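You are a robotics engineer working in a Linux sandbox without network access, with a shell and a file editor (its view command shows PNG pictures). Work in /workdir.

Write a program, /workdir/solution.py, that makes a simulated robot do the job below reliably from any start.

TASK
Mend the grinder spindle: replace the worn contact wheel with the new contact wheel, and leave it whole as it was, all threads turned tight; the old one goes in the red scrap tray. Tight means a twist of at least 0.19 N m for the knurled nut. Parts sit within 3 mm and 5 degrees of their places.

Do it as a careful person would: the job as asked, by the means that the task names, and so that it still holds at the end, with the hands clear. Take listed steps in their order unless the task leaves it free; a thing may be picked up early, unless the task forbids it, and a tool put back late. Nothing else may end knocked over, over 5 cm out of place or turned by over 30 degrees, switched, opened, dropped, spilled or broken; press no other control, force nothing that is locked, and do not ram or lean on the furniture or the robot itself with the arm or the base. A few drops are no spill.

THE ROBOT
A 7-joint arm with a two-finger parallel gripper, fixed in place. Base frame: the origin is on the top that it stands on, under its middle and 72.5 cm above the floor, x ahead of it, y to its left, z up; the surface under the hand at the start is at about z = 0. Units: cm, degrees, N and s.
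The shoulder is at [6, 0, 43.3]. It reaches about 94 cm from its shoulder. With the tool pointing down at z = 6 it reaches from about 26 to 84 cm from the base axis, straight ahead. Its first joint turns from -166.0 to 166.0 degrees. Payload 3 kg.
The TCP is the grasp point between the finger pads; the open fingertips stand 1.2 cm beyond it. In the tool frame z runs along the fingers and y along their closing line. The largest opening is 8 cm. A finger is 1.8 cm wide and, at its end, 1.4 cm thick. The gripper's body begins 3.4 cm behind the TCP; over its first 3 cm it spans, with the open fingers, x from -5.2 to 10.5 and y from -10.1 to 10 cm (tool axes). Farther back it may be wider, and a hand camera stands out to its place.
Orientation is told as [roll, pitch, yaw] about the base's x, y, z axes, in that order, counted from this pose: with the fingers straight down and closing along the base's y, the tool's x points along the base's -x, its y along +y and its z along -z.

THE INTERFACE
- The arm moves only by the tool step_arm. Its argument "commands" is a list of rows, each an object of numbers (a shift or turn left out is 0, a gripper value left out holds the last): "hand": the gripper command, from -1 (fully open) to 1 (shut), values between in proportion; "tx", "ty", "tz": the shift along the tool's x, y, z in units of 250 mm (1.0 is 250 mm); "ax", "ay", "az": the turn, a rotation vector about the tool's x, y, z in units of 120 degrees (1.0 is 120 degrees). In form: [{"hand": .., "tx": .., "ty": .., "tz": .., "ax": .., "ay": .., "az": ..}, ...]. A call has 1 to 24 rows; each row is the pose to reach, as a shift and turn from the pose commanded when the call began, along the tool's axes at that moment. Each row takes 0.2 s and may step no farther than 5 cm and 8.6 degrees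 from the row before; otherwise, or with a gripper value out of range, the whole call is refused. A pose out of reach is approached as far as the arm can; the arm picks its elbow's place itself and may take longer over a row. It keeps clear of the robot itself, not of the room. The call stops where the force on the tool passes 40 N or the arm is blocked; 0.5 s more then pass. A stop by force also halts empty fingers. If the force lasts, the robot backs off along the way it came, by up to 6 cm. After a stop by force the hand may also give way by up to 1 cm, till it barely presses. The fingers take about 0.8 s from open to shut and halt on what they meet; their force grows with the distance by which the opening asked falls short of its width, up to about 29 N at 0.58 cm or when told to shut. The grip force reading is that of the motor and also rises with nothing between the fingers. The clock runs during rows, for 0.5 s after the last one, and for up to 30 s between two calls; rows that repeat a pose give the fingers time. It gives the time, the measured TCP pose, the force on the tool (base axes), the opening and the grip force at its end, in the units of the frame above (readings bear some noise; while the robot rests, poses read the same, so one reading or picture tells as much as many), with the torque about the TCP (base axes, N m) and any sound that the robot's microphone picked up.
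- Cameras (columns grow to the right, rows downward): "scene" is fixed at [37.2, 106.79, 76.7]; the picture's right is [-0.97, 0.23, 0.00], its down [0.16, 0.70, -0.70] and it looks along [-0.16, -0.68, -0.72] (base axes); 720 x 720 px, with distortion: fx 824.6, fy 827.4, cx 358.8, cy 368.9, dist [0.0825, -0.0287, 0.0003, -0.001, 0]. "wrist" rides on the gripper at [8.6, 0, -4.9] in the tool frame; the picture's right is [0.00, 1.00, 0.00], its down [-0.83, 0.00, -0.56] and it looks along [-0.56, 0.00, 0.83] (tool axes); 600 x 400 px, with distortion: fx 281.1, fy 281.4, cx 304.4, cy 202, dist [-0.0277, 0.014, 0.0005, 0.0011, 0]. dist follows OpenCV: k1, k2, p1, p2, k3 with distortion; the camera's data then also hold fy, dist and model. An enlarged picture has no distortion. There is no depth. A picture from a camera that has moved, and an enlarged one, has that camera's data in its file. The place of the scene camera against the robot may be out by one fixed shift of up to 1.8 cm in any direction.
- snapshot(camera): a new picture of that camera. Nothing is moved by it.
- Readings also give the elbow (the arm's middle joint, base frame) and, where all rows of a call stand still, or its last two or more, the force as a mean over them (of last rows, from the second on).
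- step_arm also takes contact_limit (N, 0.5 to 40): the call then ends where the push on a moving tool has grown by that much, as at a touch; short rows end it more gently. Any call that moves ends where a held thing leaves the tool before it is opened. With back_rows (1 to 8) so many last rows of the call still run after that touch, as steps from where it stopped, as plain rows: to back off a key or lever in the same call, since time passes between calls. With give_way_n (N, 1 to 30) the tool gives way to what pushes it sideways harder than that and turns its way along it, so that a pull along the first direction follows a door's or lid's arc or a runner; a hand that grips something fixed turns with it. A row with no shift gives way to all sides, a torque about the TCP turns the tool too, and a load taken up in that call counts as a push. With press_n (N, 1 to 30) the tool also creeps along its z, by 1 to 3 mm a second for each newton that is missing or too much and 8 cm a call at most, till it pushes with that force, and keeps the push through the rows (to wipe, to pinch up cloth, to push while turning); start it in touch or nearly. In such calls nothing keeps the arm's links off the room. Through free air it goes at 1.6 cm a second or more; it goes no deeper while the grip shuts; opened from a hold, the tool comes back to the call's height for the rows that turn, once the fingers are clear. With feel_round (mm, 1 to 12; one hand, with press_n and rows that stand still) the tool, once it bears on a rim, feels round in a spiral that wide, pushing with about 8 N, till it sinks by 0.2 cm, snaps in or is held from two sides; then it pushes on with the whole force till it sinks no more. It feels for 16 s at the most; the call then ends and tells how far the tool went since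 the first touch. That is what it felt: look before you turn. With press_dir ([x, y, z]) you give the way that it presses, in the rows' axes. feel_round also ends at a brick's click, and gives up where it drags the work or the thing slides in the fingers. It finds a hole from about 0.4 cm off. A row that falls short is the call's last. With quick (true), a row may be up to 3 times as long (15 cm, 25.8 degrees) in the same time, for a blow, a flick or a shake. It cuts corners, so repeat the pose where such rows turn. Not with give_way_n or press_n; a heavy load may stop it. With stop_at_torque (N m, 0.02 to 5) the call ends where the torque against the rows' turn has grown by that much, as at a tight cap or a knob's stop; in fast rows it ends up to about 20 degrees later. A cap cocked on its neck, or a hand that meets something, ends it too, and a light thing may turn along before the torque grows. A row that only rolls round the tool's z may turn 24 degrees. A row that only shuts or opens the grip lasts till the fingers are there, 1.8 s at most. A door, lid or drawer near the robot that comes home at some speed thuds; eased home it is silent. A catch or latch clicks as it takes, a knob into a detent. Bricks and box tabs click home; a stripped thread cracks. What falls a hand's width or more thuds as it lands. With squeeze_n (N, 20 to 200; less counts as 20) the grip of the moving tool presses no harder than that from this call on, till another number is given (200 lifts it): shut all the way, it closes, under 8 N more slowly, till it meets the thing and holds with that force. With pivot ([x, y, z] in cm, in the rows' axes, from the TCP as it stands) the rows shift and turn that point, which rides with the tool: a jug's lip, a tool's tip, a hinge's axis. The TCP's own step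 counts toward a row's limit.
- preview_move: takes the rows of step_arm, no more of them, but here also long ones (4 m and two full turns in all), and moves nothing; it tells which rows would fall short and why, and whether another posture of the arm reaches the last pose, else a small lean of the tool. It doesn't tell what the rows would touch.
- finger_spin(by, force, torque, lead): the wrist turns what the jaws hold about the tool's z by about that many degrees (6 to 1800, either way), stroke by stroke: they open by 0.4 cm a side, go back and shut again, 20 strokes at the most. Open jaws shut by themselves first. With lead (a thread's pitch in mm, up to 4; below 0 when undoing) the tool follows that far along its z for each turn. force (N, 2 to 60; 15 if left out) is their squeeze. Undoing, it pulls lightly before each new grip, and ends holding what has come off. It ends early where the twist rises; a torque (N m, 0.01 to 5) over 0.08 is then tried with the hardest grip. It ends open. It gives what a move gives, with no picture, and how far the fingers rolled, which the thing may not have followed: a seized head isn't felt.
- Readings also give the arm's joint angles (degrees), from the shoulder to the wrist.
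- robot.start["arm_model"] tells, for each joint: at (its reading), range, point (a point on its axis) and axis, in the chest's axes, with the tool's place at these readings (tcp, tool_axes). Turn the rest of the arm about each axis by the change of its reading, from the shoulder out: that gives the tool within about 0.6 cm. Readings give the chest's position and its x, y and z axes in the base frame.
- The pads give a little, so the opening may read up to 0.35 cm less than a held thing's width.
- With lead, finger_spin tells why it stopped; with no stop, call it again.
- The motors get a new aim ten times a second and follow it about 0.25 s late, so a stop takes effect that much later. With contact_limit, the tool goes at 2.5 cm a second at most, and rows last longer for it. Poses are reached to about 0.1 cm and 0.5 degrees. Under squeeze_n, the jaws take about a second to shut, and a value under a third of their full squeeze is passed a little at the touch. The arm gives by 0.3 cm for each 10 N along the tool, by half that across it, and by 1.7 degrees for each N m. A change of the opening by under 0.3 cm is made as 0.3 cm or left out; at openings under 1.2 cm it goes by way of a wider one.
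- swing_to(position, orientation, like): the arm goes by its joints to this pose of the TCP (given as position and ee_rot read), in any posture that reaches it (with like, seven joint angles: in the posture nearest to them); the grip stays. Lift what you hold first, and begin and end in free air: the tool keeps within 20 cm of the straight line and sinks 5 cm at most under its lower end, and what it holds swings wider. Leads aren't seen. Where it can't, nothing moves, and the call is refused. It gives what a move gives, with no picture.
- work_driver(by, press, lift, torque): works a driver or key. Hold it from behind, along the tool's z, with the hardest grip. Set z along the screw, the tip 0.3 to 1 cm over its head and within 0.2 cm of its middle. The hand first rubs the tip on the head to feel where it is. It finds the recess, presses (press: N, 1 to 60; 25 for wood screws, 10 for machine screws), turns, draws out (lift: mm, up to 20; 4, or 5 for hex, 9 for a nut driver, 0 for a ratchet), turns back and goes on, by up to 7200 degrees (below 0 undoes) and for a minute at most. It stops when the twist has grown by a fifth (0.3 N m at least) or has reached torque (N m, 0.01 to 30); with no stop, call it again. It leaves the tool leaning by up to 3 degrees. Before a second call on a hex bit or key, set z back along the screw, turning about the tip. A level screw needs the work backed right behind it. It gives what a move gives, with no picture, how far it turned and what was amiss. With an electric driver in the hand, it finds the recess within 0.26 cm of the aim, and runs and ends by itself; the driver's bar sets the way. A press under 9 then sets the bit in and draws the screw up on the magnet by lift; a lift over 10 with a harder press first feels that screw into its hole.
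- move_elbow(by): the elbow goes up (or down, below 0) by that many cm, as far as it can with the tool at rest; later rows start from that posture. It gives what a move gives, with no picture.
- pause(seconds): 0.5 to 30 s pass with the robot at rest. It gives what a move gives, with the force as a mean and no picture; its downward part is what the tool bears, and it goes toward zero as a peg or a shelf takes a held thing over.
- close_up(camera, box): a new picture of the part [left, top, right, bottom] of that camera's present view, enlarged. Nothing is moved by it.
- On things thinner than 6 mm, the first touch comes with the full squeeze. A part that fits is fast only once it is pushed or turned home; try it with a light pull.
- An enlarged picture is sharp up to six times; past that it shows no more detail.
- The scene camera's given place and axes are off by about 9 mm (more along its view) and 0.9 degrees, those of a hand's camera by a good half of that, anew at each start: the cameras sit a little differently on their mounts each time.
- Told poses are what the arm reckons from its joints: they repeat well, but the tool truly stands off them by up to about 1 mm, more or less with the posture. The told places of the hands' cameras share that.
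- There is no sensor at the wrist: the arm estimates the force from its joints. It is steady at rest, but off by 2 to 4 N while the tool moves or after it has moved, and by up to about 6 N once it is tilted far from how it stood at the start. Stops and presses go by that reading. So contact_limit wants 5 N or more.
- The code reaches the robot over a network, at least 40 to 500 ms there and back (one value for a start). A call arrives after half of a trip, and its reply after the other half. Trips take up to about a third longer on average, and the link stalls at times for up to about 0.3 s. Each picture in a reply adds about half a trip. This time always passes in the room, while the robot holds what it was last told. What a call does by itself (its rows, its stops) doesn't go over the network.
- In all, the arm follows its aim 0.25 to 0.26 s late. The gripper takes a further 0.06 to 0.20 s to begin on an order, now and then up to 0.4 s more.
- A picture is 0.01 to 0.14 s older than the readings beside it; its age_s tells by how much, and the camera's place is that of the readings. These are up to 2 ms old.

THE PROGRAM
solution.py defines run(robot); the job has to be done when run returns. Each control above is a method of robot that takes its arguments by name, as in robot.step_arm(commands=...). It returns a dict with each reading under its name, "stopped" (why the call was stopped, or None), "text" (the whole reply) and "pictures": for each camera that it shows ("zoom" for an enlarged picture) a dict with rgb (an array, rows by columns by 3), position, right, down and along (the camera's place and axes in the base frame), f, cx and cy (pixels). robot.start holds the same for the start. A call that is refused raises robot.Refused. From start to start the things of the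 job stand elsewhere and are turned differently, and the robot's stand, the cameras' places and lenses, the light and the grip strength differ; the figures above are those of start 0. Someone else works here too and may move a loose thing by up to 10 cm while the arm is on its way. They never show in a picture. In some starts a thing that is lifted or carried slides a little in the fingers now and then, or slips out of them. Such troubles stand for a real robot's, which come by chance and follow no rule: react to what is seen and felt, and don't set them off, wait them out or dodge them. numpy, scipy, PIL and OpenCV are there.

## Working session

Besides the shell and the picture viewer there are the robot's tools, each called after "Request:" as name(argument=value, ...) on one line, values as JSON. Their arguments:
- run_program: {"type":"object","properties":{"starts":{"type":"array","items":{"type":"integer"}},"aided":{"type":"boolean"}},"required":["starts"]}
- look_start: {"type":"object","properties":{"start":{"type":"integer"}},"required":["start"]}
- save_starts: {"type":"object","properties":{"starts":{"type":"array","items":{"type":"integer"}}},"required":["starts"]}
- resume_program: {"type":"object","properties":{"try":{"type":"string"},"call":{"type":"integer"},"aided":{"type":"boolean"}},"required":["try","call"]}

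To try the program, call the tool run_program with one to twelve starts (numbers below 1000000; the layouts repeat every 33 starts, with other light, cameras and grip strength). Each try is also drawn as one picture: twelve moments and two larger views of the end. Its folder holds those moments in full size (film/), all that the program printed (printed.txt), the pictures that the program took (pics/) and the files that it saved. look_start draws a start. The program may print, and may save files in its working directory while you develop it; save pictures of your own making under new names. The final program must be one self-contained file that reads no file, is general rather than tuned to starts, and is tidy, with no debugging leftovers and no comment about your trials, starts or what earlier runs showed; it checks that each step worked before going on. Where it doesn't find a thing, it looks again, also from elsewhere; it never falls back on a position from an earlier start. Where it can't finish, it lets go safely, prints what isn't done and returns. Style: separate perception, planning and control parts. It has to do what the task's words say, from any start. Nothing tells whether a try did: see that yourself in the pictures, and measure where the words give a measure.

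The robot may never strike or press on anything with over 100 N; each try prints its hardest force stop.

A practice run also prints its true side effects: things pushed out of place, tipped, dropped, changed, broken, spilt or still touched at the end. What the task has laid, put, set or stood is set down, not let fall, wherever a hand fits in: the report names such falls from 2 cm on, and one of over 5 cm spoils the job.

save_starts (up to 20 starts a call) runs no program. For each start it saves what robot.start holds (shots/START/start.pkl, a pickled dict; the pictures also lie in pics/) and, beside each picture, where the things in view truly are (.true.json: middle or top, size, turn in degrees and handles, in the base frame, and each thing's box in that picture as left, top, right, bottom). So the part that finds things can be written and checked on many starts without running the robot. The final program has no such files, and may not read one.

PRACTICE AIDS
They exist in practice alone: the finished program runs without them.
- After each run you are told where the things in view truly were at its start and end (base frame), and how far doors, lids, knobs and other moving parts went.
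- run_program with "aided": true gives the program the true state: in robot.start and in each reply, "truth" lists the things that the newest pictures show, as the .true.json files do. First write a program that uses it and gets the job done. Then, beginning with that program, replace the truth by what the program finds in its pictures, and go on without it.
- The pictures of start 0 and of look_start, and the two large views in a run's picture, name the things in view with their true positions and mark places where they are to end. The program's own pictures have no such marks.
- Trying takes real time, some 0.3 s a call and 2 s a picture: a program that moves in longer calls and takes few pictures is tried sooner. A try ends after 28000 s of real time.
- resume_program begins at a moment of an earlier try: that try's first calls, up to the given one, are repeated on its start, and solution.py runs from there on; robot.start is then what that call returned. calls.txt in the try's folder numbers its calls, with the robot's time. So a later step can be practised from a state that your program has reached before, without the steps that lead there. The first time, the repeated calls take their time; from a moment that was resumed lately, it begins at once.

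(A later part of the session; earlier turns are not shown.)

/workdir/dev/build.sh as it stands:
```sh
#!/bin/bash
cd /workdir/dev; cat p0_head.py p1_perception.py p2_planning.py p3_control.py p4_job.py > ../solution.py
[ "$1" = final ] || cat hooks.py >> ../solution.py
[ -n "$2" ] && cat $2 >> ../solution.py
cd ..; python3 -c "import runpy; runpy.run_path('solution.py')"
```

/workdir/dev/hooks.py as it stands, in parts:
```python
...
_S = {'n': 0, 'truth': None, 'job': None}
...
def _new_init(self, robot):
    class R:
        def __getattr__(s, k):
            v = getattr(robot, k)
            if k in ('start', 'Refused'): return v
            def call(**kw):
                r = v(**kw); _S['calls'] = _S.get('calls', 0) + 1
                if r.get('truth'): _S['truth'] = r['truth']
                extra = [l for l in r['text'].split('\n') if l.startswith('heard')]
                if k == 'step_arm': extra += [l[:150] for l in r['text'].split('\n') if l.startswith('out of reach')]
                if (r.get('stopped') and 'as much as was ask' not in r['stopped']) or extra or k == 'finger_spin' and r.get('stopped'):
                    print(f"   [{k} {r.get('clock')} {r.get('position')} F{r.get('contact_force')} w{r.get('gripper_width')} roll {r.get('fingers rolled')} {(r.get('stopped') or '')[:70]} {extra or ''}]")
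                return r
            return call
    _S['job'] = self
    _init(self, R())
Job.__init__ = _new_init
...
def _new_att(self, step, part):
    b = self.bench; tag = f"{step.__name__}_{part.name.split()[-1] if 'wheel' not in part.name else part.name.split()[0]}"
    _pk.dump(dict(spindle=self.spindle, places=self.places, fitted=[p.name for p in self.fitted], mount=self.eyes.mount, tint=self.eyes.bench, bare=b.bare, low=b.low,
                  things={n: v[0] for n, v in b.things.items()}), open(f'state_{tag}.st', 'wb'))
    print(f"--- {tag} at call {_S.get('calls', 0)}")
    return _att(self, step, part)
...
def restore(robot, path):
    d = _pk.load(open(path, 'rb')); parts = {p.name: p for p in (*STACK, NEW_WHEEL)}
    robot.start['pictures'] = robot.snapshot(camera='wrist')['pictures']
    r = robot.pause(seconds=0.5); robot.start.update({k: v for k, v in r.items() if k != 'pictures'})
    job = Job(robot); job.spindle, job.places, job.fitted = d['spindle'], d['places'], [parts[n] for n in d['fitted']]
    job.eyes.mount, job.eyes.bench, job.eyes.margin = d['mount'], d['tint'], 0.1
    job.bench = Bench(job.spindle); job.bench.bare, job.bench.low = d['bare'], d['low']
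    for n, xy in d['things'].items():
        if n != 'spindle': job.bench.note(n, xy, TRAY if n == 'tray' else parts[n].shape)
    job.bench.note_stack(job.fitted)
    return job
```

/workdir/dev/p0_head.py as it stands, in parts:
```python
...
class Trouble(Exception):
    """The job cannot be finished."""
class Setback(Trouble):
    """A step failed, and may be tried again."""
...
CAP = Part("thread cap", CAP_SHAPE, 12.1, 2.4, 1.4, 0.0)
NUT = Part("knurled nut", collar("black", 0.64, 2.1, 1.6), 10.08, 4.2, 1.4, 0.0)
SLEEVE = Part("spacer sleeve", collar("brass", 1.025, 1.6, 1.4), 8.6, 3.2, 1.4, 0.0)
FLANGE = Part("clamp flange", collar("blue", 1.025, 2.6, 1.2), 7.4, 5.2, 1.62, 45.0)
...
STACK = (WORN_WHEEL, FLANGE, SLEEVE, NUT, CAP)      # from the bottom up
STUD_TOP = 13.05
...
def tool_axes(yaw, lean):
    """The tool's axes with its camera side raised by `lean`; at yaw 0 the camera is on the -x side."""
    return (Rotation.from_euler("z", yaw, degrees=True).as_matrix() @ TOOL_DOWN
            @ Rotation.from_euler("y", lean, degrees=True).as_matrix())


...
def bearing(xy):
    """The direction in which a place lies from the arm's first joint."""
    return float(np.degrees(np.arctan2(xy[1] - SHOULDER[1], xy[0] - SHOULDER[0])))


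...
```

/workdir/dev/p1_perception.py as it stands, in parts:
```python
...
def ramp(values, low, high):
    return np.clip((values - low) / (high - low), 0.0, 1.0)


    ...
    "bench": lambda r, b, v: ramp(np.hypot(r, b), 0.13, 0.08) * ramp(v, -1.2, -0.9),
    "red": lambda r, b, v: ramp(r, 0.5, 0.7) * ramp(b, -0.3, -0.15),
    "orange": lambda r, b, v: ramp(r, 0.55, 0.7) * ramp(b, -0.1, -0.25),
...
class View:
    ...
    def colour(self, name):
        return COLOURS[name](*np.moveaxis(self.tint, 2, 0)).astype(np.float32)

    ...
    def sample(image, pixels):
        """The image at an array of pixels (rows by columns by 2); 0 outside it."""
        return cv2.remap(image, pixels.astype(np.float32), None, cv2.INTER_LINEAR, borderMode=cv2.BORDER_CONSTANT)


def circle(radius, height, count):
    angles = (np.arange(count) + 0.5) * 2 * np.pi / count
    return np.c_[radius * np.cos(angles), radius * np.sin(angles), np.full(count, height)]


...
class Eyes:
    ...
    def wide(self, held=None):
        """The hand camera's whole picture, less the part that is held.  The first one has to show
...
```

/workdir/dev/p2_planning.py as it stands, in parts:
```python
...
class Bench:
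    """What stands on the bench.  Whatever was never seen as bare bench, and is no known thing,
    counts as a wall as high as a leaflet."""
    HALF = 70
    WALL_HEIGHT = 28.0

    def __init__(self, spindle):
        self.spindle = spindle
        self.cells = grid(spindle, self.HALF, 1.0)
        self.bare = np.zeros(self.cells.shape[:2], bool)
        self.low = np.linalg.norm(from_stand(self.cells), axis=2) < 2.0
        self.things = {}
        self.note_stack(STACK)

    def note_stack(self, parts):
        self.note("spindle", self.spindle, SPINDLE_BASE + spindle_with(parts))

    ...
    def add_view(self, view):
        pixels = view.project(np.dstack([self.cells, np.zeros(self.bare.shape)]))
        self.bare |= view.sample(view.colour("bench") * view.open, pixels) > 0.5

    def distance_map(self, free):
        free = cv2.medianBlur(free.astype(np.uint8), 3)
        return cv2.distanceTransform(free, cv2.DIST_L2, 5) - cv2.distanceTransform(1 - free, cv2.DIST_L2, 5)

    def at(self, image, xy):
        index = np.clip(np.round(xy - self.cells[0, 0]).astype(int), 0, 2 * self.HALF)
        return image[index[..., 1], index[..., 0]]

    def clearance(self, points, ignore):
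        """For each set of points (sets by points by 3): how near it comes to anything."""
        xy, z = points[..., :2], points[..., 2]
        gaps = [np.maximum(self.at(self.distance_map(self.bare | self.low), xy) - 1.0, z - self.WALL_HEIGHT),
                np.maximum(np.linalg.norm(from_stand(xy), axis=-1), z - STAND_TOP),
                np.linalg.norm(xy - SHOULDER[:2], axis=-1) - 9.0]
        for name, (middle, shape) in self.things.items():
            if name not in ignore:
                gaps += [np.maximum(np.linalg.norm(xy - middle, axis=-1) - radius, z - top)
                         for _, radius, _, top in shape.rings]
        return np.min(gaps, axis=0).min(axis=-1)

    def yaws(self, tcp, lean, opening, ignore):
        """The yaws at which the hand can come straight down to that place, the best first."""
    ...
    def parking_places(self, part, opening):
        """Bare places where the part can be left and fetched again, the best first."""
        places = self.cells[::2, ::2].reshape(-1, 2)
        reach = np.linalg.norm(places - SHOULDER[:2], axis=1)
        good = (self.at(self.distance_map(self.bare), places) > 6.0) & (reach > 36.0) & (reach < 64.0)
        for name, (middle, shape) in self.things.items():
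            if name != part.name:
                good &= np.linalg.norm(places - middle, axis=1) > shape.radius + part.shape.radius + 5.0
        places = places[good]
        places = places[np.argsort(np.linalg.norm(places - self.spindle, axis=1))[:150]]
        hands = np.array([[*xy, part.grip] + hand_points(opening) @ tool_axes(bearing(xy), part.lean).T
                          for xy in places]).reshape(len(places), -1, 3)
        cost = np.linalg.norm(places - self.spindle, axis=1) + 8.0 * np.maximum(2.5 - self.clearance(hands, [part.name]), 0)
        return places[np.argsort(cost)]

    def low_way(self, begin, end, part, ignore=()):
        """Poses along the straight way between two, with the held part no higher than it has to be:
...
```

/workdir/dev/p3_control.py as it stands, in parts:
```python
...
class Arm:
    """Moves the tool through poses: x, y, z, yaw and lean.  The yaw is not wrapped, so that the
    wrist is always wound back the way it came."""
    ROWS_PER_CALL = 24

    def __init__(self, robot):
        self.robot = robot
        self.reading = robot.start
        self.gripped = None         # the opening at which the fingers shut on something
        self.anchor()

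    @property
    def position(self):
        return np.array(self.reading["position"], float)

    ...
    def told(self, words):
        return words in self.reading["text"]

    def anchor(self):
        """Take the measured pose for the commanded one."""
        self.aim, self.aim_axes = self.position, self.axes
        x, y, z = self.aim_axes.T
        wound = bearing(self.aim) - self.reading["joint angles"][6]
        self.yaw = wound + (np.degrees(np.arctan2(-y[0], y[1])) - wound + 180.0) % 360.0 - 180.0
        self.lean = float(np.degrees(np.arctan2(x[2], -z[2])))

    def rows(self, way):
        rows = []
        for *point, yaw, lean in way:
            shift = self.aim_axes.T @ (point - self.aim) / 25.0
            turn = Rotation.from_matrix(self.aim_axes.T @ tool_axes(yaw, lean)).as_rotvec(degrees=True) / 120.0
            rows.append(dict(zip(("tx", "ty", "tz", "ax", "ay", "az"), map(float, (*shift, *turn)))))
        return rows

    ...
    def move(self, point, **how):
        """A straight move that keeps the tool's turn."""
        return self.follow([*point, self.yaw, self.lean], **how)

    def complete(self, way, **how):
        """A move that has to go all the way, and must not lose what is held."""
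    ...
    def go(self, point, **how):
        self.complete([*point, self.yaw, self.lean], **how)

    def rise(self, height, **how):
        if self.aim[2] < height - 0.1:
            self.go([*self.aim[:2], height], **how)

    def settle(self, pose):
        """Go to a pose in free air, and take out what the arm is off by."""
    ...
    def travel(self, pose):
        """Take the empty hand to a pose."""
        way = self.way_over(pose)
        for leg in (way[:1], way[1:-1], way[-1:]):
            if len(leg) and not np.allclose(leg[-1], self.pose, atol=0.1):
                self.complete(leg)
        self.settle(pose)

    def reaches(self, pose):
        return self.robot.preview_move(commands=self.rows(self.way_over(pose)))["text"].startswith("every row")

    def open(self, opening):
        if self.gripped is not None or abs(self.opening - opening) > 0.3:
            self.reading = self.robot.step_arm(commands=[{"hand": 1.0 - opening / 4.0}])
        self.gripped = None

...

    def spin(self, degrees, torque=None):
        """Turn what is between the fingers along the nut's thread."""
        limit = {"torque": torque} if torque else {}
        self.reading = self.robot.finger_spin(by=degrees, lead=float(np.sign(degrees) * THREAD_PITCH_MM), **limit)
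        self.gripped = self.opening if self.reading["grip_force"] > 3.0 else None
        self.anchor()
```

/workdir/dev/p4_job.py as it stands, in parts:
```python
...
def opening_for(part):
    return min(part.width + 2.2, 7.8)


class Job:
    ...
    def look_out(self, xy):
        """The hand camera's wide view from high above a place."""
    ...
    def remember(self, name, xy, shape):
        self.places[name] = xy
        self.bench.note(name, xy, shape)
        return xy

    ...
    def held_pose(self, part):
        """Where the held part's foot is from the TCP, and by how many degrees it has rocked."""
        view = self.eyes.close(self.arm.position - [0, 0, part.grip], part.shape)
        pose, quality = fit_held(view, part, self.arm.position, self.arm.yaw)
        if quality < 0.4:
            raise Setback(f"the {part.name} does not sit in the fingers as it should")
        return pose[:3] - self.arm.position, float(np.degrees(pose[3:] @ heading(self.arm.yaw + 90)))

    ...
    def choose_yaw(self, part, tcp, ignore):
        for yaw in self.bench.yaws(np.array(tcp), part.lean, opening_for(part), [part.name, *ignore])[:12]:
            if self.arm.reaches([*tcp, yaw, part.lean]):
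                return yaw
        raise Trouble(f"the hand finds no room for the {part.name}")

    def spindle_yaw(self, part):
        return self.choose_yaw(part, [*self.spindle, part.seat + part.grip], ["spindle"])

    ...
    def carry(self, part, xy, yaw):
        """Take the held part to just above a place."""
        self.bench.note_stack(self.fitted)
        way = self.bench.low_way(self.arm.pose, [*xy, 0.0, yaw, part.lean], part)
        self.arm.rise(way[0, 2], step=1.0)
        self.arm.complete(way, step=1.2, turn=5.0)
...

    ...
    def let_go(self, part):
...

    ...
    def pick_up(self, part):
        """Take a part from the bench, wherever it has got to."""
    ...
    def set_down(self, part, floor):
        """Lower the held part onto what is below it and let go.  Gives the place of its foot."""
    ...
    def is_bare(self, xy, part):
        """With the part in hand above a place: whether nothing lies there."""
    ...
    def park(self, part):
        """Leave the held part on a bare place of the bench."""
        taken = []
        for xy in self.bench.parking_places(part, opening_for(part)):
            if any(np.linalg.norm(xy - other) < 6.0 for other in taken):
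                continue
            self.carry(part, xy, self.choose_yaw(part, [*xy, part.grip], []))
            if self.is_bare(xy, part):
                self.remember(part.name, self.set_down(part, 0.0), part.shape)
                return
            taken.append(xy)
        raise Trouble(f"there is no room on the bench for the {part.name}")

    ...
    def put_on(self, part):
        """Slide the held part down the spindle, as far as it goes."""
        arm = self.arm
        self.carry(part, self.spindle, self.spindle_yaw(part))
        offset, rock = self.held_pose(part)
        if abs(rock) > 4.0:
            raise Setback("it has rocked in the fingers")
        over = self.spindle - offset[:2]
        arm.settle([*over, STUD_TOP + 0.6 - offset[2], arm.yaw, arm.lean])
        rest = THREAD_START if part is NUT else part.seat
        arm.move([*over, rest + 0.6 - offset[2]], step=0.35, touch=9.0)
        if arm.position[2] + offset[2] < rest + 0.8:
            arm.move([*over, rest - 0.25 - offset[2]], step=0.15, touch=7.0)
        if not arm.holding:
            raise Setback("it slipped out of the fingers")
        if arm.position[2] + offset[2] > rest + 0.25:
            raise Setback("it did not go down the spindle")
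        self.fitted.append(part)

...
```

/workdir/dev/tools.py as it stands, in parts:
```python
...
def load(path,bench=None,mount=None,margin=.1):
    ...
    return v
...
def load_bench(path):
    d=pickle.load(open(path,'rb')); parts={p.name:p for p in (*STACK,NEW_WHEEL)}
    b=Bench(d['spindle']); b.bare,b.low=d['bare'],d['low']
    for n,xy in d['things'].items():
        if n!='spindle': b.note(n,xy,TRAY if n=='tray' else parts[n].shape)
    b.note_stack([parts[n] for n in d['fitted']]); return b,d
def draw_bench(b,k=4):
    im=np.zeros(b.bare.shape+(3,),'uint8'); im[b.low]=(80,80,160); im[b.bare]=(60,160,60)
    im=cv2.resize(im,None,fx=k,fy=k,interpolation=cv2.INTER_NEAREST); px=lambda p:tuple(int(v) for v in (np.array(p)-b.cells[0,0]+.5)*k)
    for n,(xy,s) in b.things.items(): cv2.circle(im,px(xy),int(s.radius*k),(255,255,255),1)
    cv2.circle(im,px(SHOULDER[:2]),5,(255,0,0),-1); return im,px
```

```bash
cd /workdir && python3 - <<'EOF'
def sub(path, a, b, n=1):
    s=open(path).read(); assert s.count(a)>=1, (path, a); open(path,'w').write(s.replace(a,b) if n==0 else s.replace(a,b,n))
p='dev/p2_planning.py'
sub(p,'''    """What stands on the bench.  Whatever was never seen as bare bench, and is no known thing,
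    counts as a wall as high as a leaflet."""''','''    """What stands on the bench: the known things, and walls wherever something large and pale,
    such as the leaflet, hides it."""''')
sub(p,'''        self.low = np.linalg''','''        self.pale = np.zeros(self.cells.shape[:2], bool)
        self.low = np.linalg''')
sub(p,'''view.open, pixels) > 0.5

''','''view.open, pixels) > 0.5
        self.pale |= view.sample(view.colour("pale") * view.open, pixels) > 0.5

    def walls(self):
        unknown = ~(self.bare | self.low)
        patches = cv2.blur((self.pale & unknown).astype(np.float32), (7, 7)) > 0.6
        return unknown & (self.distance_map(~patches) < 10.0)

''')
sub(p,"self.distance_map(self.bare | self.low), xy)","self.distance_map(~self.walls()), xy)")
sub(p,"cost = np.linalg.norm(places - self.spindle, axis=1) + 8.0 * np.maximum(2.5 - self.clearance(hands, [part.name]), 0)\n        return places[np.argsort(cost)]",
"room = self.clearance(hands, [part.name])\n        return places[np.argsort(np.linalg.norm(places - self.spindle, axis=1) + 10.0 * np.maximum(2.5 - room, 0))]")
sub('dev/p1_perception.py','''    "red": lambda''','''    "pale": lambda r, b, v: ramp(np.hypot(r, b), 0.1, 0.15) * ramp(v, -0.05, 0.15),
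    "red": lambda''')
j='dev/p4_job.py'
sub(j,'''        raise Trouble(f"the hand finds no room for the {part.name}")''','''        raise Setback("the hand finds no room for it")''')
sub(j,'''            self.carry(part, xy, self.choose_yaw(part, [*xy, part.grip], []))
            if self.is_bare(xy, part):
                self.remember(part.name, self.set_down(part, 0.0), part.shape)
                return
''','''            yaws = self.bench.yaws(np.array([*xy, part.grip]), part.lean, opening_for(part), [part.name])
            if yaws and self.arm.reaches([*xy, part.grip, yaws[0], part.lean]):
                self.carry(part, xy, yaws[0])
                if self.is_bare(xy, part):
                    self.remember(part.name, self.set_down(part, 0.0), part.shape)
                    return
''')
k='dev/hooks.py'
sub(k,"bare=b.bare, low=b.low,","bare=b.bare, low=b.low, pale=b.pale,")
sub(k,"job.bench.bare, job.bench.low = d['bare'], d['low']","job.bench.bare, job.bench.low, job.bench.pale = d['bare'], d['low'], d['pale']")
t='dev/tools.py'
sub(t,"b.bare,b.low=d['bare'],d['low']","b.bare,b.low,b.pale=d['bare'],d['low'],d.get('pale',b.pale)")
sub(t,"im[b.bare]=(60,160,60)","im[b.bare]=(60,160,60); im[b.walls()]=(200,60,60)")
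EOF
dev/build.sh; cat > /tmp/t.py <<'EOF'
exec(open('/workdir/dev/tools.py').read())
ims=[]
for s in (2,4):
    b,d=load_bench(f'runs/019_start{s}/state_remove_flange.st')
    for n in (1,3,5,7,9): b.add_view(load(f'runs/019_start{s}/v{n:03d}.pkl',mount=d['mount']))
    pl=b.parking_places(FLANGE,7.4); im,px=draw_bench(b)
    for p in pl: cv2.circle(im,px(p),1,(255,255,0),-1)
    cv2.circle(im,px(pl[0]),4,(255,0,255),-1); ims.append(im)
    print(len(pl),pl[:3],[len(b.yaws(np.array([*p,1.62]),45,7.4,[FLANGE.name])) for p in pl[:10]])
cv2.imwrite('/tmp/a.png',np.hstack(ims)[::-1,:,::-1])
EOF
python3 /tmp/t.py
```

```text
43 [[ 57.728  -7.807]
 [ 61.728 -13.807]
 [ 57.728  -9.807]] [25, 25, 25, 25, 25, 25, 25, 25, 25, 25]
32 [[17.392 58.241]
 [13.392 56.241]
 [15.392 58.241]] [25, 25, 25, 25, 25, 25, 25, 22, 25, 25]
```

View /tmp/a.png

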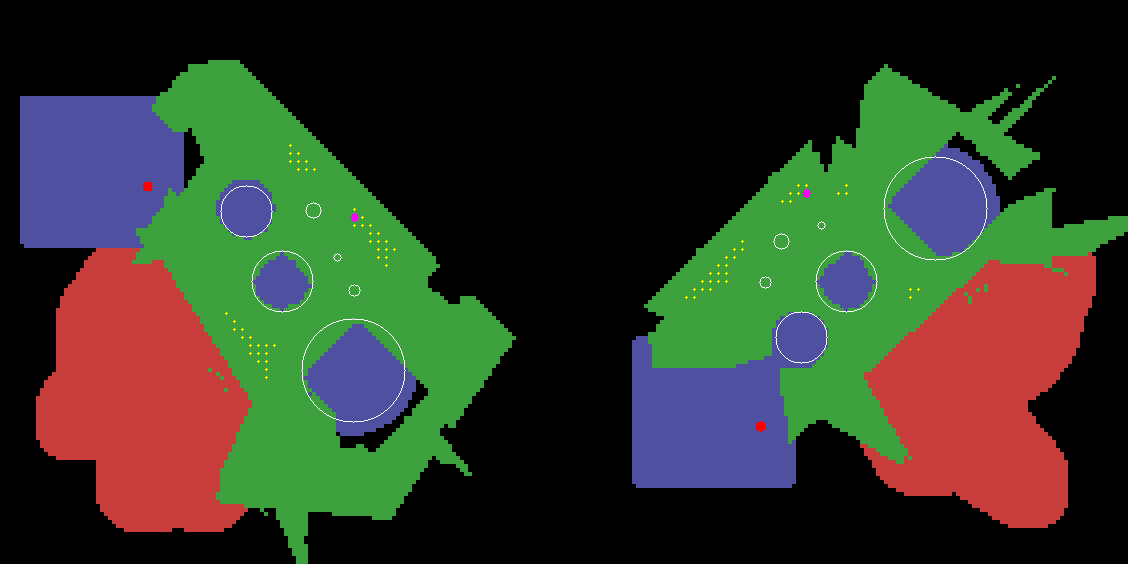

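Request:
run_program(starts=[2,4], aided=true)

```text
start 2: the program crashed; ended at 277 s after 68 calls; force stops 0; side effects: spindle nut is still touched; picture: runs/020_start2/film.png
truly, at the start (base frame, cm): new contact wheel middle [31.1, -6.3, 2.0], turned 107.0 degrees; clamp flange middle [39.7, -23.9, 8.0], turned 135.0 degrees; spacer sleeve middle [39.7, -23.9, 9.3], turned 135.0 degrees; knurled nut middle [39.7, -23.9, 10.9], turned 135.0 degrees; thread cap middle [39.7, -23.9, 13.1], turned 135.0 degrees; worn contact wheel middle [39.7, -23.9, 5.4], turned 135.0 degrees; red scrap tray top [58.8, -47.2, 0.4], turned 135.0 degrees; leaflet middle [13.0, -41.4, 13.3], turned 122.0 degrees
truly, at the end (base frame, cm): new contact wheel middle [31.1, -6.3, 2.0], turned 107.0 degrees; clamp flange middle [39.7, -23.9, 8.0], turned 135.0 degrees; spacer sleeve middle [39.7, -23.9, 9.3], turned 135.0 degrees; knurled nut middle [39.8, -23.9, 14.5], turned 11.0 degrees; thread cap middle [53.7, -17.9, 1.0], turned 150.0 degrees; worn contact wheel middle [39.7, -23.9, 5.4], turned 135.0 degrees; red scrap tray top [58.8, -47.2, 0.4], turned 135.0 degrees; leaflet middle [13.0, -41.4, 13.3], turned 122.0 degrees; red scrap tray middle [58.8, -47.2, 1.5], turned 135.0 degrees
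   3.3 find_spindle() -> ([ 38.88 -23.5 ],.) @[ 38.41 -22.61  34.04] w7.99 q0.00 v1
calib rot [-0.32  0.01 -0.26] shift [ 0.12  0.48 -0.4 ] foot [ 39.73 -23.83  -0.09] agree 0.92 n 4
  30.5 seek(new contact wheel,(.,.,.,.,.)) -> [30.92 -6.18] @[ 38.83 -23.53  18.55] w7.99 q0.92 v9 TRUE [31.1, -6.3] z0.0 tilt 0
   tray [ 57.48 -46.08] v 9 [[58.8, -47.2, 0.4]]
  30.5 seek_tray((.,.,.,.,.)) -> [ 57.48 -46.08] @[ 38.83 -23.53  18.55] w7.99 q0.92 v9
--- remove_cap at call 24
  33.6 height_on_spindle(thread cap,12.10) -> 12.01 @[ 39.73 -23.88  17.82] w7.99 q0.99 v10 TRUE [39.7, -23.9] z12.1 tilt 0
   [step_arm 41.2 [39.75, -23.79, 15.42] F[-0.1, -2.3, -1.2] w2.31 roll None  ['heard: pop']]
  47.3 is_bare([ 53.73 -17.83],thread cap) -> True @[ 53.72 -17.84   4.06] w2.31 q0.99 v11
  47.3 held_pose(thread cap) -> ([-0.05  0.05 -1.47],0.44) @[ 53.72 -17.84   4.06] w2.31 q0.94 v12 TRUE [53.7, -17.9] z2.6 tilt 1
  55.4 set_down(thread cap,0.00) -> [ 53.68 -17.75] @[ 53.71 -17.73  17.8 ] w4.59 q0.94 v12
--- remove_nut at call 43
  60.3 height_on_spindle(knurled nut,10.08) -> 10.00 @[ 39.71 -23.79  17.79] w4.59 q0.97 v13 TRUE [39.7, -23.9] z10.1 tilt 0
   [finger_spin 273.4 [39.7, -23.9, 13.38] F[1.1, -0.2, -5.2] w4.06 roll -180.0 it has come off its thread and is still held ]
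Traceback (most recent call last):
  File "solution.py", line 1108, in run
    Job(robot).mend()
    ~~~~~~~~~~~~~~~^^
  File "solution.py", line 1100, in mend
    self.attempt(self.remove, part)
    ~~~~~~~~~~~~^^^^^^^^^^^^^^^^^^^
  File "solution.py", line 1182, in _new_att
    return _att(self, step, part)
  File "solution.py", line 1092, in attempt
    return step(part)
  File "solution.py", line 1054, in remove
    self.park(part)
    ~~~~~~~~~^^^^^^
  File "solution.py", line 980, in park
    raise Trouble(f"there is no room on the bench for the {part.name}")
<run_path>.Trouble: there is no room on the bench for the knurled nut

start 4: the program ran to its end; ended at 884 s after 349 calls; force stops 0; side effects: none; picture: runs/020_start4/film.png
truly, at the start (base frame, cm): new contact wheel middle [16.3, 22.4, 2.0], turned -104.0 degrees; clamp flange middle [27.4, 36.2, 8.0], turned -135.0 degrees; spacer sleeve middle [27.4, 36.2, 9.3], turned -135.0 degrees; knurled nut middle [27.4, 36.2, 10.9], turned -135.0 degrees; thread cap middle [27.4, 36.2, 13.1], turned -135.0 degrees; worn contact wheel middle [27.4, 36.2, 5.4], turned -135.0 degrees; red scrap tray top [50.7, 55.3, 0.4], turned -135.0 degrees
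truly, at the end (base frame, cm): new contact wheel middle [27.4, 36.2, 5.4], turned -74.0 degrees; clamp flange middle [27.5, 36.2, 8.0], turned -135.0 degrees; spacer sleeve middle [27.5, 36.2, 9.3], turned -136.0 degrees; knurled nut middle [27.4, 36.2, 10.9], turned 43.0 degrees; thread cap middle [27.4, 36.2, 13.1], turned -134.0 degrees; worn contact wheel middle [51.0, 55.3, 2.4], turned -14.0 degrees; red scrap tray top [50.7, 55.3, 0.4], turned -135.0 degrees; leaflet middle [53.7, 19.9, 13.3], turned -138.0 degrees; red scrap tray middle [50.7, 55.3, 1.5], turned -135.0 degrees
5.4, 36.3] z2.7 tilt 0
 525.1 set_down(clamp flange,0.00) -> [ 5.31 36.29] @[ 5.35 36.27 17.79] w7.37 q0.91 v33
 525.1 recover(clamp flange) -> None @[ 5.35 36.27 17.79] w7.37 q0.91 v33
 531.7 measure(clamp flange,[ 5.31 36.29]) -> [ 5.33 36.26] @[ 5.27 36.3   7.22] w7.96 q0.99 v34 TRUE [5.4, 36.2] z0.0 tilt 0
 553.9 held_pose(clamp flange) -> ([-0.01  0.11 -1.63],-0.57) @[27.36 36.24 15.55] w4.98 q0.95 v35 TRUE [27.4, 36.3] z13.9 tilt 0
 561.9 put_on(clamp flange) -> None @[27.41 36.13  8.99] w4.98 q0.95 v35
 569.9 height_on_spindle(clamp flange,7.40) -> 7.30 @[27.39 36.23 17.77] w7.37 q0.97 v36 TRUE [27.5, 36.2] z7.4 tilt 0
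--- install_sleeve at call 253
 577.8 measure(spacer sleeve,[11.23 46.28]) -> [11.28 46.26] @[11.21 46.3   5.99] w7.96 q1.00 v37 TRUE [11.3, 46.3] z0.0 tilt 0
 597.4 held_pose(spacer sleeve) -> ([-0.06  0.01 -1.39],-0.10) @[27.37 36.24 15.25] w3.06 q0.98 v38 TRUE [27.4, 36.2] z13.9 tilt 0
 605.3 put_on(spacer sleeve) -> None @[27.45 36.21 10.  ] w3.06 q0.98 v38
 611.5 height_on_spindle(spacer sleeve,8.60) -> 8.57 @[27.42 36.24 17.78] w5.36 q1.00 v39 TRUE [27.5, 36.2] z8.6 tilt 0
--- install_nut at call 281
 622.5 measure(knurled nut,[-10.68  34.23]) -> [-10.62  34.25] @[-10.67  34.22   6.48] w7.94 q0.97 v40 TRUE [-10.6, 34.2] z0.0 tilt 0
 646.7 held_pose(knurled nut) -> ([-0.1  -0.01 -1.67],-0.04) @[27.37 36.18 15.29] w4.03 q0.97 v41 TRUE [27.3, 36.1] z13.6 tilt 0
 655.4 put_on(knurled nut) -> None @[27.47 36.3  12.81] w4.05 q0.97 v41
   [finger_spin 823.4 [27.42, 36.24, 11.81] F[-0.9, -1.3, -3.4] w6.14 roll 185.0 the twist at the wrist rose to the torque asked for ]
   [finger_spin 836.7 [27.43, 36.24, 11.78] F[-2.1, -0.4, -3.1] w6.16 roll 1.0 the twist at the wrist rose to the torque asked for ]
 841.4 height_on_spindle(knurled nut,10.08) -> 10.00 @[27.41 36.26 17.8 ] w6.16 q0.97 v42 TRUE [27.4, 36.2] z10.1 tilt 0
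--- install_cap at call 318
 850.8 measure(thread cap,[19.38 50.39]) -> [19.36 50.27] @[19.3  50.41  5.69] w8.0 q0.96 v43 TRUE [19.4, 50.2] z0.0 tilt 0
 869.5 held_pose(thread cap) -> ([-0.09  0.01 -1.43],0.27) @[27.4  36.25 15.3 ] w2.3 q0.94 v44 TRUE [27.4, 36.2] z13.9 tilt 0
   [step_arm 874.6 [27.44, 36.24, 13.49] F[-3.1, 0.9, -2.1] w2.3 roll None stopped in row 6: the force on the tool changed by as much as was aske ['heard: snap']]
 874.6 put_on(thread cap) -> None @[27.44 36.24 13.49] w2.3 q0.94 v44
 881.0 height_on_spindle(thread cap,12.10) -> 12.05 @[27.37 36.26 17.85] w4.6 q0.92 v45 TRUE [27.4, 36.2] z12.1 tilt 0
```

```bash
cd /workdir && grep -v -E "height_on|is_bare.*True|set_down|tray" runs/020_start4/printed.txt | sed -n 3,42p | cut -c1-200; cat > /tmp/t.py <<'EOF'
exec(open('/workdir/dev/tools.py').read())
b,d=load_bench(f'runs/020_start2/state_remove_nut.st')
pl=b.parking_places(NUT,6.4); print(len(pl),pl[:3],[len(b.yaws(np.array([*p,1.4]),0,6.4,[NUT.name])) for p in pl[:10]])
EOF
python3 /tmp/t.py; tail -16 runs/020_start2/calls.txt
```

```text
  32.6 seek(new contact wheel,(.,.,.,.,.)) -> [16.31 22.32] @[27.67 36.26 18.52] w8.0 q0.88 v9 TRUE [16.3, 22.4] z0.0 tilt 0
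--- remove_cap at call 22
   [step_arm 46.8 [27.34, 36.22, 15.45] F[-0.9, -0.7, -2.1] w2.3 roll None  ['heard: pop']]
  53.6 held_pose(thread cap) -> ([-0.05  0.05 -1.46],0.57) @[19.44 50.22  4.09] w2.3 q0.92 v12 TRUE [19.4, 50.3] z2.6 tilt 0
--- remove_nut at call 43
   [finger_spin 262.5 [27.42, 36.16, 12.58] F[-1.6, 1.0, -3.0] w4.05 roll -720.0 it has come off its thread and is still held ]
 279.5 held_pose(knurled nut) -> ([-0.05  0.01 -1.04],-0.64) @[-10.65  34.24   4.1 ] w4.05 q0.96 v15 TRUE [-10.6, 34.2] z3.0 tilt 1
--- remove_sleeve at call 77
 314.2 held_pose(spacer sleeve) -> ([-0.09 -0.02 -1.44],0.30) @[11.43 46.24  4.1 ] w3.04 q1.00 v18 TRUE [11.4, 46.2] z2.6 tilt 0
--- remove_flange at call 99
 347.2 held_pose(clamp flange) -> ([-0.06 -0.05 -1.64],-0.45) @[ 5.37 36.22  4.31] w4.98 q0.92 v21 TRUE [5.4, 36.1] z2.7 tilt 0
--- scrap_worn at call 118
 392.7 held_pose(worn contact wheel) -> ([-0.02  0.01 -3.37],0.31) @[50.95 55.27  7.32] w4.05 q0.99 v25 TRUE [51.0, 55.3] z4.0 tilt 0
--- install_new at call 144
 416.3 measure(new contact wheel,[16.31 22.32]) -> [16.29 22.36] @[16.36 22.36 12.84] w7.94 q0.77 v27 TRUE [16.3, 22.4] z0.0 tilt 0
 441.5 held_pose(new contact wheel) -> ([-0.05  0.02 -3.37],0.24) @[27.39 36.21 17.13] w4.08 q0.95 v28 TRUE [27.4, 36.2] z13.7 tilt 0
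 455.7 put_on(new contact wheel) -> None @[27.41 36.17  6.73] w4.08 q0.95 v28
--- install_flange at call 182
 474.1 measure(clamp flange,[ 5.38 36.13]) -> [ 5.41 36.13] @[ 5.37 36.17  7.28] w7.98 q0.99 v30 TRUE [5.4, 36.1] z0.0 tilt 0
 495.8 held_pose(clamp flange) -> ([ 0.    0.06 -1.65],-0.23) @[27.41 36.22 15.56] w4.98 q0.95 v31 TRUE [27.4, 36.2] z14.0 tilt 0
 503.2 put_on(clamp flange) !! it did not go down the spindle
clamp flange: it did not go down the spindle
 515.4 held_pose(clamp flange) -> ([-0.06  0.06 -1.63],-0.33) @[ 5.38 36.27  4.33] w4.98 q0.91 v33 TRUE [5.4, 36.3] z2.7 tilt 0
 525.1 recover(clamp flange) -> None @[ 5.35 36.27 17.79] w7.37 q0.91 v33
 531.7 measure(clamp flange,[ 5.31 36.29]) -> [ 5.33 36.26] @[ 5.27 36.3   7.22] w7.96 q0.99 v34 TRUE [5.4, 36.2] z0.0 tilt 0
 553.9 held_pose(clamp flange) -> ([-0.01  0.11 -1.63],-0.57) @[27.36 36.24 15.55] w4.98 q0.95 v35 TRUE [27.4, 36.3] z13.9 tilt 0
 561.9 put_on(clamp flange) -> None @[27.41 36.13  8.99] w4.98 q0.95 v35
--- install_sleeve at call 253
 577.8 measure(spacer sleeve,[11.23 46.28]) -> [11.28 46.26] @[11.21 46.3   5.99] w7.96 q1.00 v37 TRUE [11.3, 46.3] z0.0 tilt 0
 597.4 held_pose(spacer sleeve) -> ([-0.06  0.01 -1.39],-0.10) @[27.37 36.24 15.25] w3.06 q0.98 v38 TRUE [27.4, 36.2] z13.9 tilt 0
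 605.3 put_on(spacer sleeve) -> None @[27.45 36.21 10.  ] w3.06 q0.98 v38
--- install_nut at call 281
 622.5 measure(knurled nut,[-10.68  34.23]) -> [-10.62  34.25] @[-10.67  34.22   6.48] w7.94 q0.97 v40 TRUE [-10.6, 34.2] z0.0 tilt 0
 646.7 held_pose(knurled nut) -> ([-0.1  -0.01 -1.67],-0.04) @[27.37 36.18 15.29] w4.03 q0.97 v41 TRUE [27.3, 36.1] z13.6 tilt 0
 655.4 put_on(knurled nut) -> None @[27.47 36.3  12.81] w4.05 q0.97 v41
   [finger_spin 823.4 [27.42, 36.24, 11.81] F[-0.9, -1.3, -3.4] w6.14 roll 185.0 the twist at the wrist rose to the torque asked for ]
   [finger_spin 836.7 [27.43, 36.24, 11.78] F[-2.1, -0.4, -3.1] w6.16 roll 1.0 the twist at the wrist rose to the torque asked for ]
--- install_cap at call 318
 850.8 measure(thread cap,[19.38 50.39]) -> [19.36 50.27] @[19.3  50.41  5.69] w8.0 q0.96 v43 TRUE [19.4, 50.2] z0.0 tilt 0
 869.5 held_pose(thread cap) -> ([-0.09  0.01 -1.43],0.27) @[27.4  36.25 15.3 ] w2.3 q0.94 v44 TRUE [27.4, 36.2] z13.9 tilt 0
86 [[47.731 -5.826]
 [51.731 -7.826]
 [49.731 -5.826]] [25, 25, 25, 25, 25, 25, 25, 25, 25, 25]
53 67.1 s step_arm
54 128.7 s finger_spin
55 191.2 s finger_spin
56 255.0 s finger_spin
57 273.4 s finger_spin
58 275.1 s step_arm
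59 275.3 s preview_move
60 275.5 s preview_move
61 275.7 s preview_move
62 275.8 s preview_move
63 276.0 s preview_move
64 276.1 s preview_move
65 276.3 s preview_move
66 276.5 s preview_move
67 276.6 s preview_move
68 276.8 s preview_move
```

```bash
cd /workdir && python3 - <<'EOF'
def sub(path, a, b, n=1):
    s=open(path).read(); assert s.count(a)>=1, (path, a); open(path,'w').write(s.replace(a,b) if n==0 else s.replace(a,b,n))
k='dev/hooks.py'
sub(k,"if (r.get('stopped') and 'as much as was ask' not in r['stopped']) or extra","if r.get('stopped') and 'as much as was ask' in r['stopped']: print(f\"   [touch {r['position']} F{r['contact_force']} {extra or ''}]\")\n                elif r.get('stopped') or extra")
sub(k,"_S['job'] = self\n","_S['job'] = self; _S['robot'] = robot\n")
EOF
cat > dev/x.py <<'EOF'
def run(robot):
    job = restore(robot, '/workdir/runs/020_start4/state_install_flange.st'); arm = job.arm
    job.pick_up(FLANGE)
    job.carry(FLANGE, job.spindle, job.spindle_yaw(FLANGE))
    offset, rock = job.held_pose(FLANGE)
    for d in ([0,0],[0.1,0],[0,0.1],[-0.1,0],[0,-0.1],[0.25,0],[0,0.25]):
        over = job.spindle - offset[:2] + d
        arm.settle([*over, STUD_TOP + 0.6 - offset[2], arm.yaw, arm.lean])
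        ok = arm.move([*over, 7.4 + 0.6 - offset[2]], step=0.35, touch=9.0)
        print(d, over, ok, arm.position + offset, arm.reading['contact_force'])
        if not ok: print(arm.reading['stopped'])
        arm.go([*over, STUD_TOP + 1 - offset[2]], step=0.5)
EOF
dev/build.sh dev x.py
```

```text
(no output)
```

Request:
resume_program(try="020_start4", call=182, aided=true)

```text
start 4: the program ran to its end; ended at 565 s after 51 calls; force stops 0; side effects: spindle flange is still touched; picture: runs/021_start4/film.png
truly, at the start (base frame, cm): new contact wheel middle [16.3, 22.4, 2.0], turned -104.0 degrees; clamp flange middle [27.4, 36.2, 8.0], turned -135.0 degrees; spacer sleeve middle [27.4, 36.2, 9.3], turned -135.0 degrees; knurled nut middle [27.4, 36.2, 10.9], turned -135.0 degrees; thread cap middle [27.4, 36.2, 13.1], turned -135.0 degrees; worn contact wheel middle [27.4, 36.2, 5.4], turned -135.0 degrees; red scrap tray top [50.7, 55.3, 0.4], turned -135.0 degrees
truly, at the end (base frame, cm): new contact wheel middle [27.4, 36.2, 5.4], turned -74.0 degrees; clamp flange middle [27.4, 36.4, 14.7], turned -135.0 degrees; spacer sleeve middle [11.3, 46.3, 0.7], turned -102.0 degrees; knurled nut middle [-10.6, 34.2, 0.8], turned 111.0 degrees; thread cap middle [19.4, 50.2, 1.0], turned -119.0 degrees; worn contact wheel middle [51.0, 55.3, 2.4], turned -14.0 degrees; red scrap tray top [50.7, 55.3, 0.4], turned -135.0 degrees; leaflet middle [53.7, 19.9, 13.3], turned -138.0 degrees; red scrap tray middle [50.7, 55.3, 1.5], turned -135.0 degrees
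 475.7 measure(clamp flange,[ 5.38 36.13]) -> [ 5.41 36.16] @[ 5.38 36.14  7.26] w7.98 q0.99 v1 TRUE [5.4, 36.1] z0.0 tilt 0
 495.4 held_pose(clamp flange) -> ([-0.06  0.02 -1.63],-0.66) @[27.37 36.26 15.56] w4.98 q0.95 v2 TRUE [27.3, 36.3] z13.9 tilt 0
[0, 0] [27.44 36.21] True [27.38 36.26  8.01] [-1.2, -2.0, -0.6]
[0.1, 0] [27.54 36.21] True [27.39 36.22  8.03] [-4.3, -1.6, -0.3]
[0, 0.1] [27.44 36.31] True [27.39 36.28  7.98] [-0.8, -5.8, 0.6]
[-0.1, 0] [27.34 36.21] True [27.34 36.26  8.02] [2.7, -2.5, -0.5]
[0, -0.1] [27.44 36.11] True [27.39 36.19  8.01] [-2.5, -3.5, 0.9]
   [touch [27.7, 36.29, 11.41] F[-1.2, -0.7, 2.2] ]
[0.25, 0] [27.69 36.21] False [27.64 36.31  9.78] [-1.2, -0.7, 2.2]
stopped in row 14: the force on the tool changed by as much as was asked; the commanded pose now lies on the row's line, as far along as the tool got
   [touch [27.47, 36.33, 11.27] F[-1.6, -1.9, -0.8] ]
[0, 0.25] [27.44 36.46] False [27.41 36.35  9.64] [-1.6, -1.9, -0.8]
stopped in row 14: the force on the tool changed by as much as was asked; the commanded pose now lies on the row's line, as far along as the tool got
```

```bash
cd /workdir && python3 - <<'EOF'
def sub(path, a, b, n=1):
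    s=open(path).read(); assert s.count(a)>=1, (path, a); open(path,'w').write(s.replace(a,b) if n==0 else s.replace(a,b,n))
c='dev/p3_control.py'
sub(c,"ROWS_PER_CALL = 24","ROWS_PER_CALL = 20")
sub(c,'''        rows = []
        for *point, yaw, lean in way:
            shift = self.aim_axes.T @ (point - self.aim) / 25.0
            turn = Rotation.from_matrix(self.aim_axes.T @ tool_axes(yaw, lean)).as_rotvec(degrees=True) / 120.0
            rows.append(dict(zip(("tx", "ty", "tz", "ax", "ay", "az"), map(float, (*shift, *turn)))))
''','''        rows, last = [], np.zeros(3)
        for *point, yaw, lean in way:
            shift = self.aim_axes.T @ (point - self.aim)
            turn = Rotation.from_matrix(self.aim_axes.T @ tool_axes(yaw, lean)).as_rotvec(degrees=True)
            if np.linalg.norm(turn - last) > 180.0:
                turn *= 1.0 - 360.0 / np.linalg.norm(turn)
            last = turn
            rows.append(dict(zip(("tx", "ty", "tz", "ax", "ay", "az"), map(float, (*shift / 25.0, *turn / 120.0)))))
''')
sub(c,'''    def spin(self''','''    def feel_down(self, force):
        """Press straight down, and feel round for the way where the held part bears on a rim."""
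        self.reading = self.robot.step_arm(commands=[{}, {}], press_n=force, feel_round=4.0,
                                           press_dir=[float(v) for v in -self.aim_axes[2]])
        if self.told("left the tool"):
            self.gripped = 0.0
        self.anchor()

    def spin(self''')
EOF
cat > dev/x.py <<'EOF'
def run(robot):
    job = restore(robot, '/workdir/runs/020_start4/state_install_flange.st'); arm = job.arm
    job.pick_up(FLANGE)
    yaw = job.spindle_yaw(FLANGE)
    job.carry(FLANGE, job.spindle, yaw)
    for d in ([0.25,0],[0,0.3],[-0.35,0],[0,-0.5]):
        offset, rock = job.held_pose(FLANGE)
        over = job.spindle - offset[:2] + d
        arm.settle([*over, STUD_TOP + 0.6 - offset[2], yaw, 45])
        ok = arm.move([*over, 7.4 + 0.6 - offset[2]], step=0.35, touch=9.0)
        print(d, over, ok, arm.position + offset, arm.reading['contact_force'])
        if not ok:
            arm.feel_down(10.0); print(arm.position + offset, arm.pose, [l for l in arm.reading['text'].split('\n') if not l.startswith(('chest','joint','elbow','position','ee_','wrist','grip'))])
        arm.go([*arm.aim[:2], STUD_TOP + 1 - offset[2]], step=0.5)
EOF
dev/build.sh dev x.py
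```

```text
(no output)
```

Request:
resume_program(try="020_start4", call=182, aided=true)

```text
start 4: the program ran to its end; ended at 567 s after 49 calls; force stops 0; side effects: spindle flange is still touched; picture: runs/022_start4/film.png
truly, at the start (base frame, cm): new contact wheel middle [16.3, 22.4, 2.0], turned -104.0 degrees; clamp flange middle [27.4, 36.2, 8.0], turned -135.0 degrees; spacer sleeve middle [27.4, 36.2, 9.3], turned -135.0 degrees; knurled nut middle [27.4, 36.2, 10.9], turned -135.0 degrees; thread cap middle [27.4, 36.2, 13.1], turned -135.0 degrees; worn contact wheel middle [27.4, 36.2, 5.4], turned -135.0 degrees; red scrap tray top [50.7, 55.3, 0.4], turned -135.0 degrees
truly, at the end (base frame, cm): new contact wheel middle [27.4, 36.2, 5.4], turned -74.0 degrees; clamp flange middle [27.4, 36.2, 14.8], turned -135.0 degrees; spacer sleeve middle [11.3, 46.3, 0.7], turned -102.0 degrees; knurled nut middle [-10.6, 34.2, 0.8], turned 111.0 degrees; thread cap middle [19.4, 50.2, 1.0], turned -119.0 degrees; worn contact wheel middle [51.0, 55.3, 2.4], turned -14.0 degrees; red scrap tray top [50.7, 55.3, 0.4], turned -135.0 degrees; leaflet middle [53.7, 19.9, 13.3], turned -138.0 degrees; red scrap tray middle [50.7, 55.3, 1.5], turned -135.0 degrees
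n, or is held from two sides;  ]
[27.47 36.24  7.31] [27.48 36.23  9.4  59.33 45.1 ] ['clock: 507.4', 'contact_force: [0.4, -2.1, 0.7]', 'mean force: [-1.8, -2.66, 3.75]', 'the tool went since the first touch: [-0.04, -0.05, -2.26]', 'stopped in row 2: it sank and bears again, or is held from two sides; the commanded pose is now the measured one']
 511.4 held_pose(clamp flange) -> ([-0.07 -0.01 -2.06],-0.42) @[27.48 36.23 16.15] w4.94 q0.98 v3 TRUE [27.4, 36.2] z14.1 tilt 0
   [touch [27.49, 36.47, 11.77] F[-0.3, -1.3, -2.8] ]
[0, 0.3] [27.45 36.54] False [27.42 36.46  9.71] [-0.3, -1.3, -2.8]
   [step_arm 522.6 [27.44, 36.23, 9.38] F[-0.4, -1.8, -0.5] w4.94 roll None stopped in row 2: it sank and bears again, or is held from two sides;  ]
[27.37 36.22  7.32] [27.44 36.23  9.38 59.29 44.  ] ['clock: 522.6', 'contact_force: [-0.4, -1.8, -0.5]', 'mean force: [-1.09, -2.85, 3.2]', 'the tool went since the first touch: [-0.11, -0.33, -2.29]', 'stopped in row 2: it sank and bears again, or is held from two sides; the commanded pose is now the measured one']
 526.7 held_pose(clamp flange) -> ([-0.09  0.01 -1.99],-0.49) @[27.46 36.17 16.08] w4.94 q0.97 v4 TRUE [27.4, 36.1] z14.1 tilt 0
   [touch [27.12, 36.33, 11.83] F[-0.8, -2.3, -1.4] ]
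[-0.35, 0] [27.13 36.22] False [27.03 36.34  9.84] [-0.8, -2.3, -1.4]
   [step_arm 540.2 [27.5, 36.26, 9.39] F[-1.1, -2.0, 1.0] w4.94 roll None stopped in row 2: it sank and bears again, or is held from two sides;  ]
[27.41 36.27  7.4 ] [27.5  36.26  9.39 59.26 44.8 ] ['clock: 540.2', 'contact_force: [-1.1, -2.0, 1.0]', 'mean force: [-0.01, -2.49, 3.76]', 'the tool went since the first touch: [0.3, -0.04, -2.4]', 'stopped in row 2: it sank and bears again, or is held from two sides; the commanded pose is now the measured one']
 544.2 held_pose(clamp flange) -> ([-0.07  0.   -2.06],-0.50) @[27.47 36.25 15.99] w4.94 q0.95 v5 TRUE [27.4, 36.2] z14.0 tilt 0
   [touch [27.46, 35.72, 14.96] F[-0.1, -2.1, -0.6] ]
[0, -0.5] [27.45 35.73] False [27.39 35.72 12.9 ] [-0.1, -2.1, -0.6]
   [step_arm 562.4 [27.46, 36.31, 9.32] F[-1.2, -2.0, 0.9] w4.94 roll None stopped in row 2: it sank and bears again, or is held from two sides;  ]
[27.39 36.31  7.26] [27.46 36.31  9.32 59.3  45.6 ] ['clock: 562.4', 'contact_force: [-1.2, -2.0, 0.9]', 'mean force: [-0.82, 0.52, 3.47]', 'the tool went since the first touch: [0.0, 0.52, -2.57]', 'stopped in row 2: it sank and bears again, or is held from two sides; the commanded pose is now the measured one']
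```

```bash
cd /workdir && python3 - <<'EOF'
def sub(path, a, b, n=1):
    s=open(path).read(); assert s.count(a)>=1, (path, a); open(path,'w').write(s.replace(a,b) if n==0 else s.replace(a,b,n))
j='dev/p4_job.py'
sub(j,'''        if not arm.holding:
            raise Setback("it slipped out of the fingers")
        if arm.position[2] + offset[2] > rest + 0.25:
''','''        if arm.holding and arm.position[2] + offset[2] > rest + 0.2:
            arm.feel_down(9.0)
            offset = self.held_pose(part)[0] if arm.holding else offset
        if not arm.holding:
            raise Setback("it slipped out of the fingers")
        if arm.position[2] + offset[2] > rest + 0.3:
''')
open('dev/hooks.py','a').write('''def truth_of(robot, part):
    t = [x for x in robot.snapshot(camera='scene')['truth'] if x['name'] == part.name] or [x for x in robot.snapshot(camera='wrist')['truth'] if x['name'] == part.name]
    return t[0] if t else None
def drop_at(job, part, r, stack=None):
    """carry the held part toward the spindle along its way, and open the fingers r cm from the axis"""
    arm = job.arm; job.bench.note_stack(stack if stack is not None else job.fitted)
    way = job.bench.low_way(arm.pose, [*job.spindle, 0.0, job.spindle_yaw(part), part.lean], part)
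    k = np.abs(np.linalg.norm(way[:, :2] - job.spindle, axis=1) - r).argmin()
    arm.rise(way[0, 2], step=1.0); arm.complete(way[:k + 1], step=1.2, turn=5.0)
    _S['robot'].step_arm(commands=[{'hand': 1.0 - (part.width + 0.45) / 4.0}] * 3); arm.gripped = 0.0
    arm.reading = _S['robot'].pause(seconds=2.0)
    return way[k]
def next_count():
    import os
    n = int(open('/workdir/dev/count').read()); open('/workdir/dev/count', 'w').write(str(n + 1)); return n
''')
EOF
echo 0 > dev/count; chmod a+rw dev/count; rm -f dev/drops.log; touch dev/drops.log; chmod a+rw dev/drops.log
cat > dev/x.py <<'EOF'
def run(robot):
    import io, contextlib
    n = next_count(); rs = [1.0, 2.0, 3.0, 4.5, 6.0, 7.2, 8.2]
    with contextlib.redirect_stdout(io.StringIO()):
        job = restore(robot, '/workdir/runs/020_start4/state_install_flange.st'); arm = job.arm
        for i, (part, stack) in enumerate(((CAP, STACK[:4]), (SLEEVE, STACK[:2]), (NUT, STACK[:3]), (FLANGE, STACK[:1]))):
            r = rs[(n + 2 * i) % 7]
            try:
                job.pick_up(part); p = drop_at(job, part, r, stack)
            except Setback as e:
                open('/workdir/dev/drops.log', 'a').write(f"{n} {part.name} {e}\n"); job.let_go(part); continue
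            job.let_go(part); job.look_out(job.spindle)
            t = truth_of(robot, part)
            open('/workdir/dev/drops.log', 'a').write(f"{n} {part.name:14s} r{r} foot {p[2]-part.grip:.1f} -> " + (f"r {np.linalg.norm(t['centre'][:2]-job.spindle):.1f} z {t['centre'][2]} tilt {t['tilt']}\n" if t else 'unseen\n'))
        arm.travel([*job.spindle, 19, bearing(job.spindle), 30]); job.eyes.wide()
EOF
dev/build.sh dev x.py
```

```text
(no output)
```

Request:
resume_program(try="020_start4", call=182, aided=true)

```text
start 4: the program ran to its end; ended at 633 s after 107 calls; force stops 0; side effects: none; picture: runs/023_start4/film.png
truly, at the start (base frame, cm): new contact wheel middle [16.3, 22.4, 2.0], turned -104.0 degrees; clamp flange middle [27.4, 36.2, 8.0], turned -135.0 degrees; spacer sleeve middle [27.4, 36.2, 9.3], turned -135.0 degrees; knurled nut middle [27.4, 36.2, 10.9], turned -135.0 degrees; thread cap middle [27.4, 36.2, 13.1], turned -135.0 degrees; worn contact wheel middle [27.4, 36.2, 5.4], turned -135.0 degrees; red scrap tray top [50.7, 55.3, 0.4], turned -135.0 degrees
truly, at the end (base frame, cm): new contact wheel middle [27.4, 36.2, 5.4], turned -73.0 degrees; clamp flange middle [18.8, 36.0, 2.0], turned -126.0 degrees; spacer sleeve middle [24.2, 37.9, 5.6], turned -110.0 degrees; knurled nut middle [16.4, 36.5, 0.8], turned 115.0 degrees; thread cap middle [10.6, 49.0, 1.2], turned 105.0 degrees; worn contact wheel middle [51.0, 55.3, 2.4], turned -14.0 degrees; red scrap tray top [50.7, 55.3, 0.4], turned -135.0 degrees; leaflet middle [53.7, 19.9, 13.3], turned -138.0 degrees; red scrap tray middle [50.7, 55.3, 1.5], turned -135.0 degrees
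```

```bash
cd /workdir && cat dev/drops.log dev/count
```

```text
0 thread cap     r1.0 foot 13.9 -> r 21.1 z 1.2 tilt 90
0 spacer sleeve  r3.0 foot 13.8 -> r 3.6 z 5.6 tilt 90
0 knurled nut    r6.0 foot 10.8 -> r 11.0 z 0.8 tilt 180
0 clamp flange   r8.2 foot 11.4 -> r 8.6 z 2.0 tilt 15
1
```

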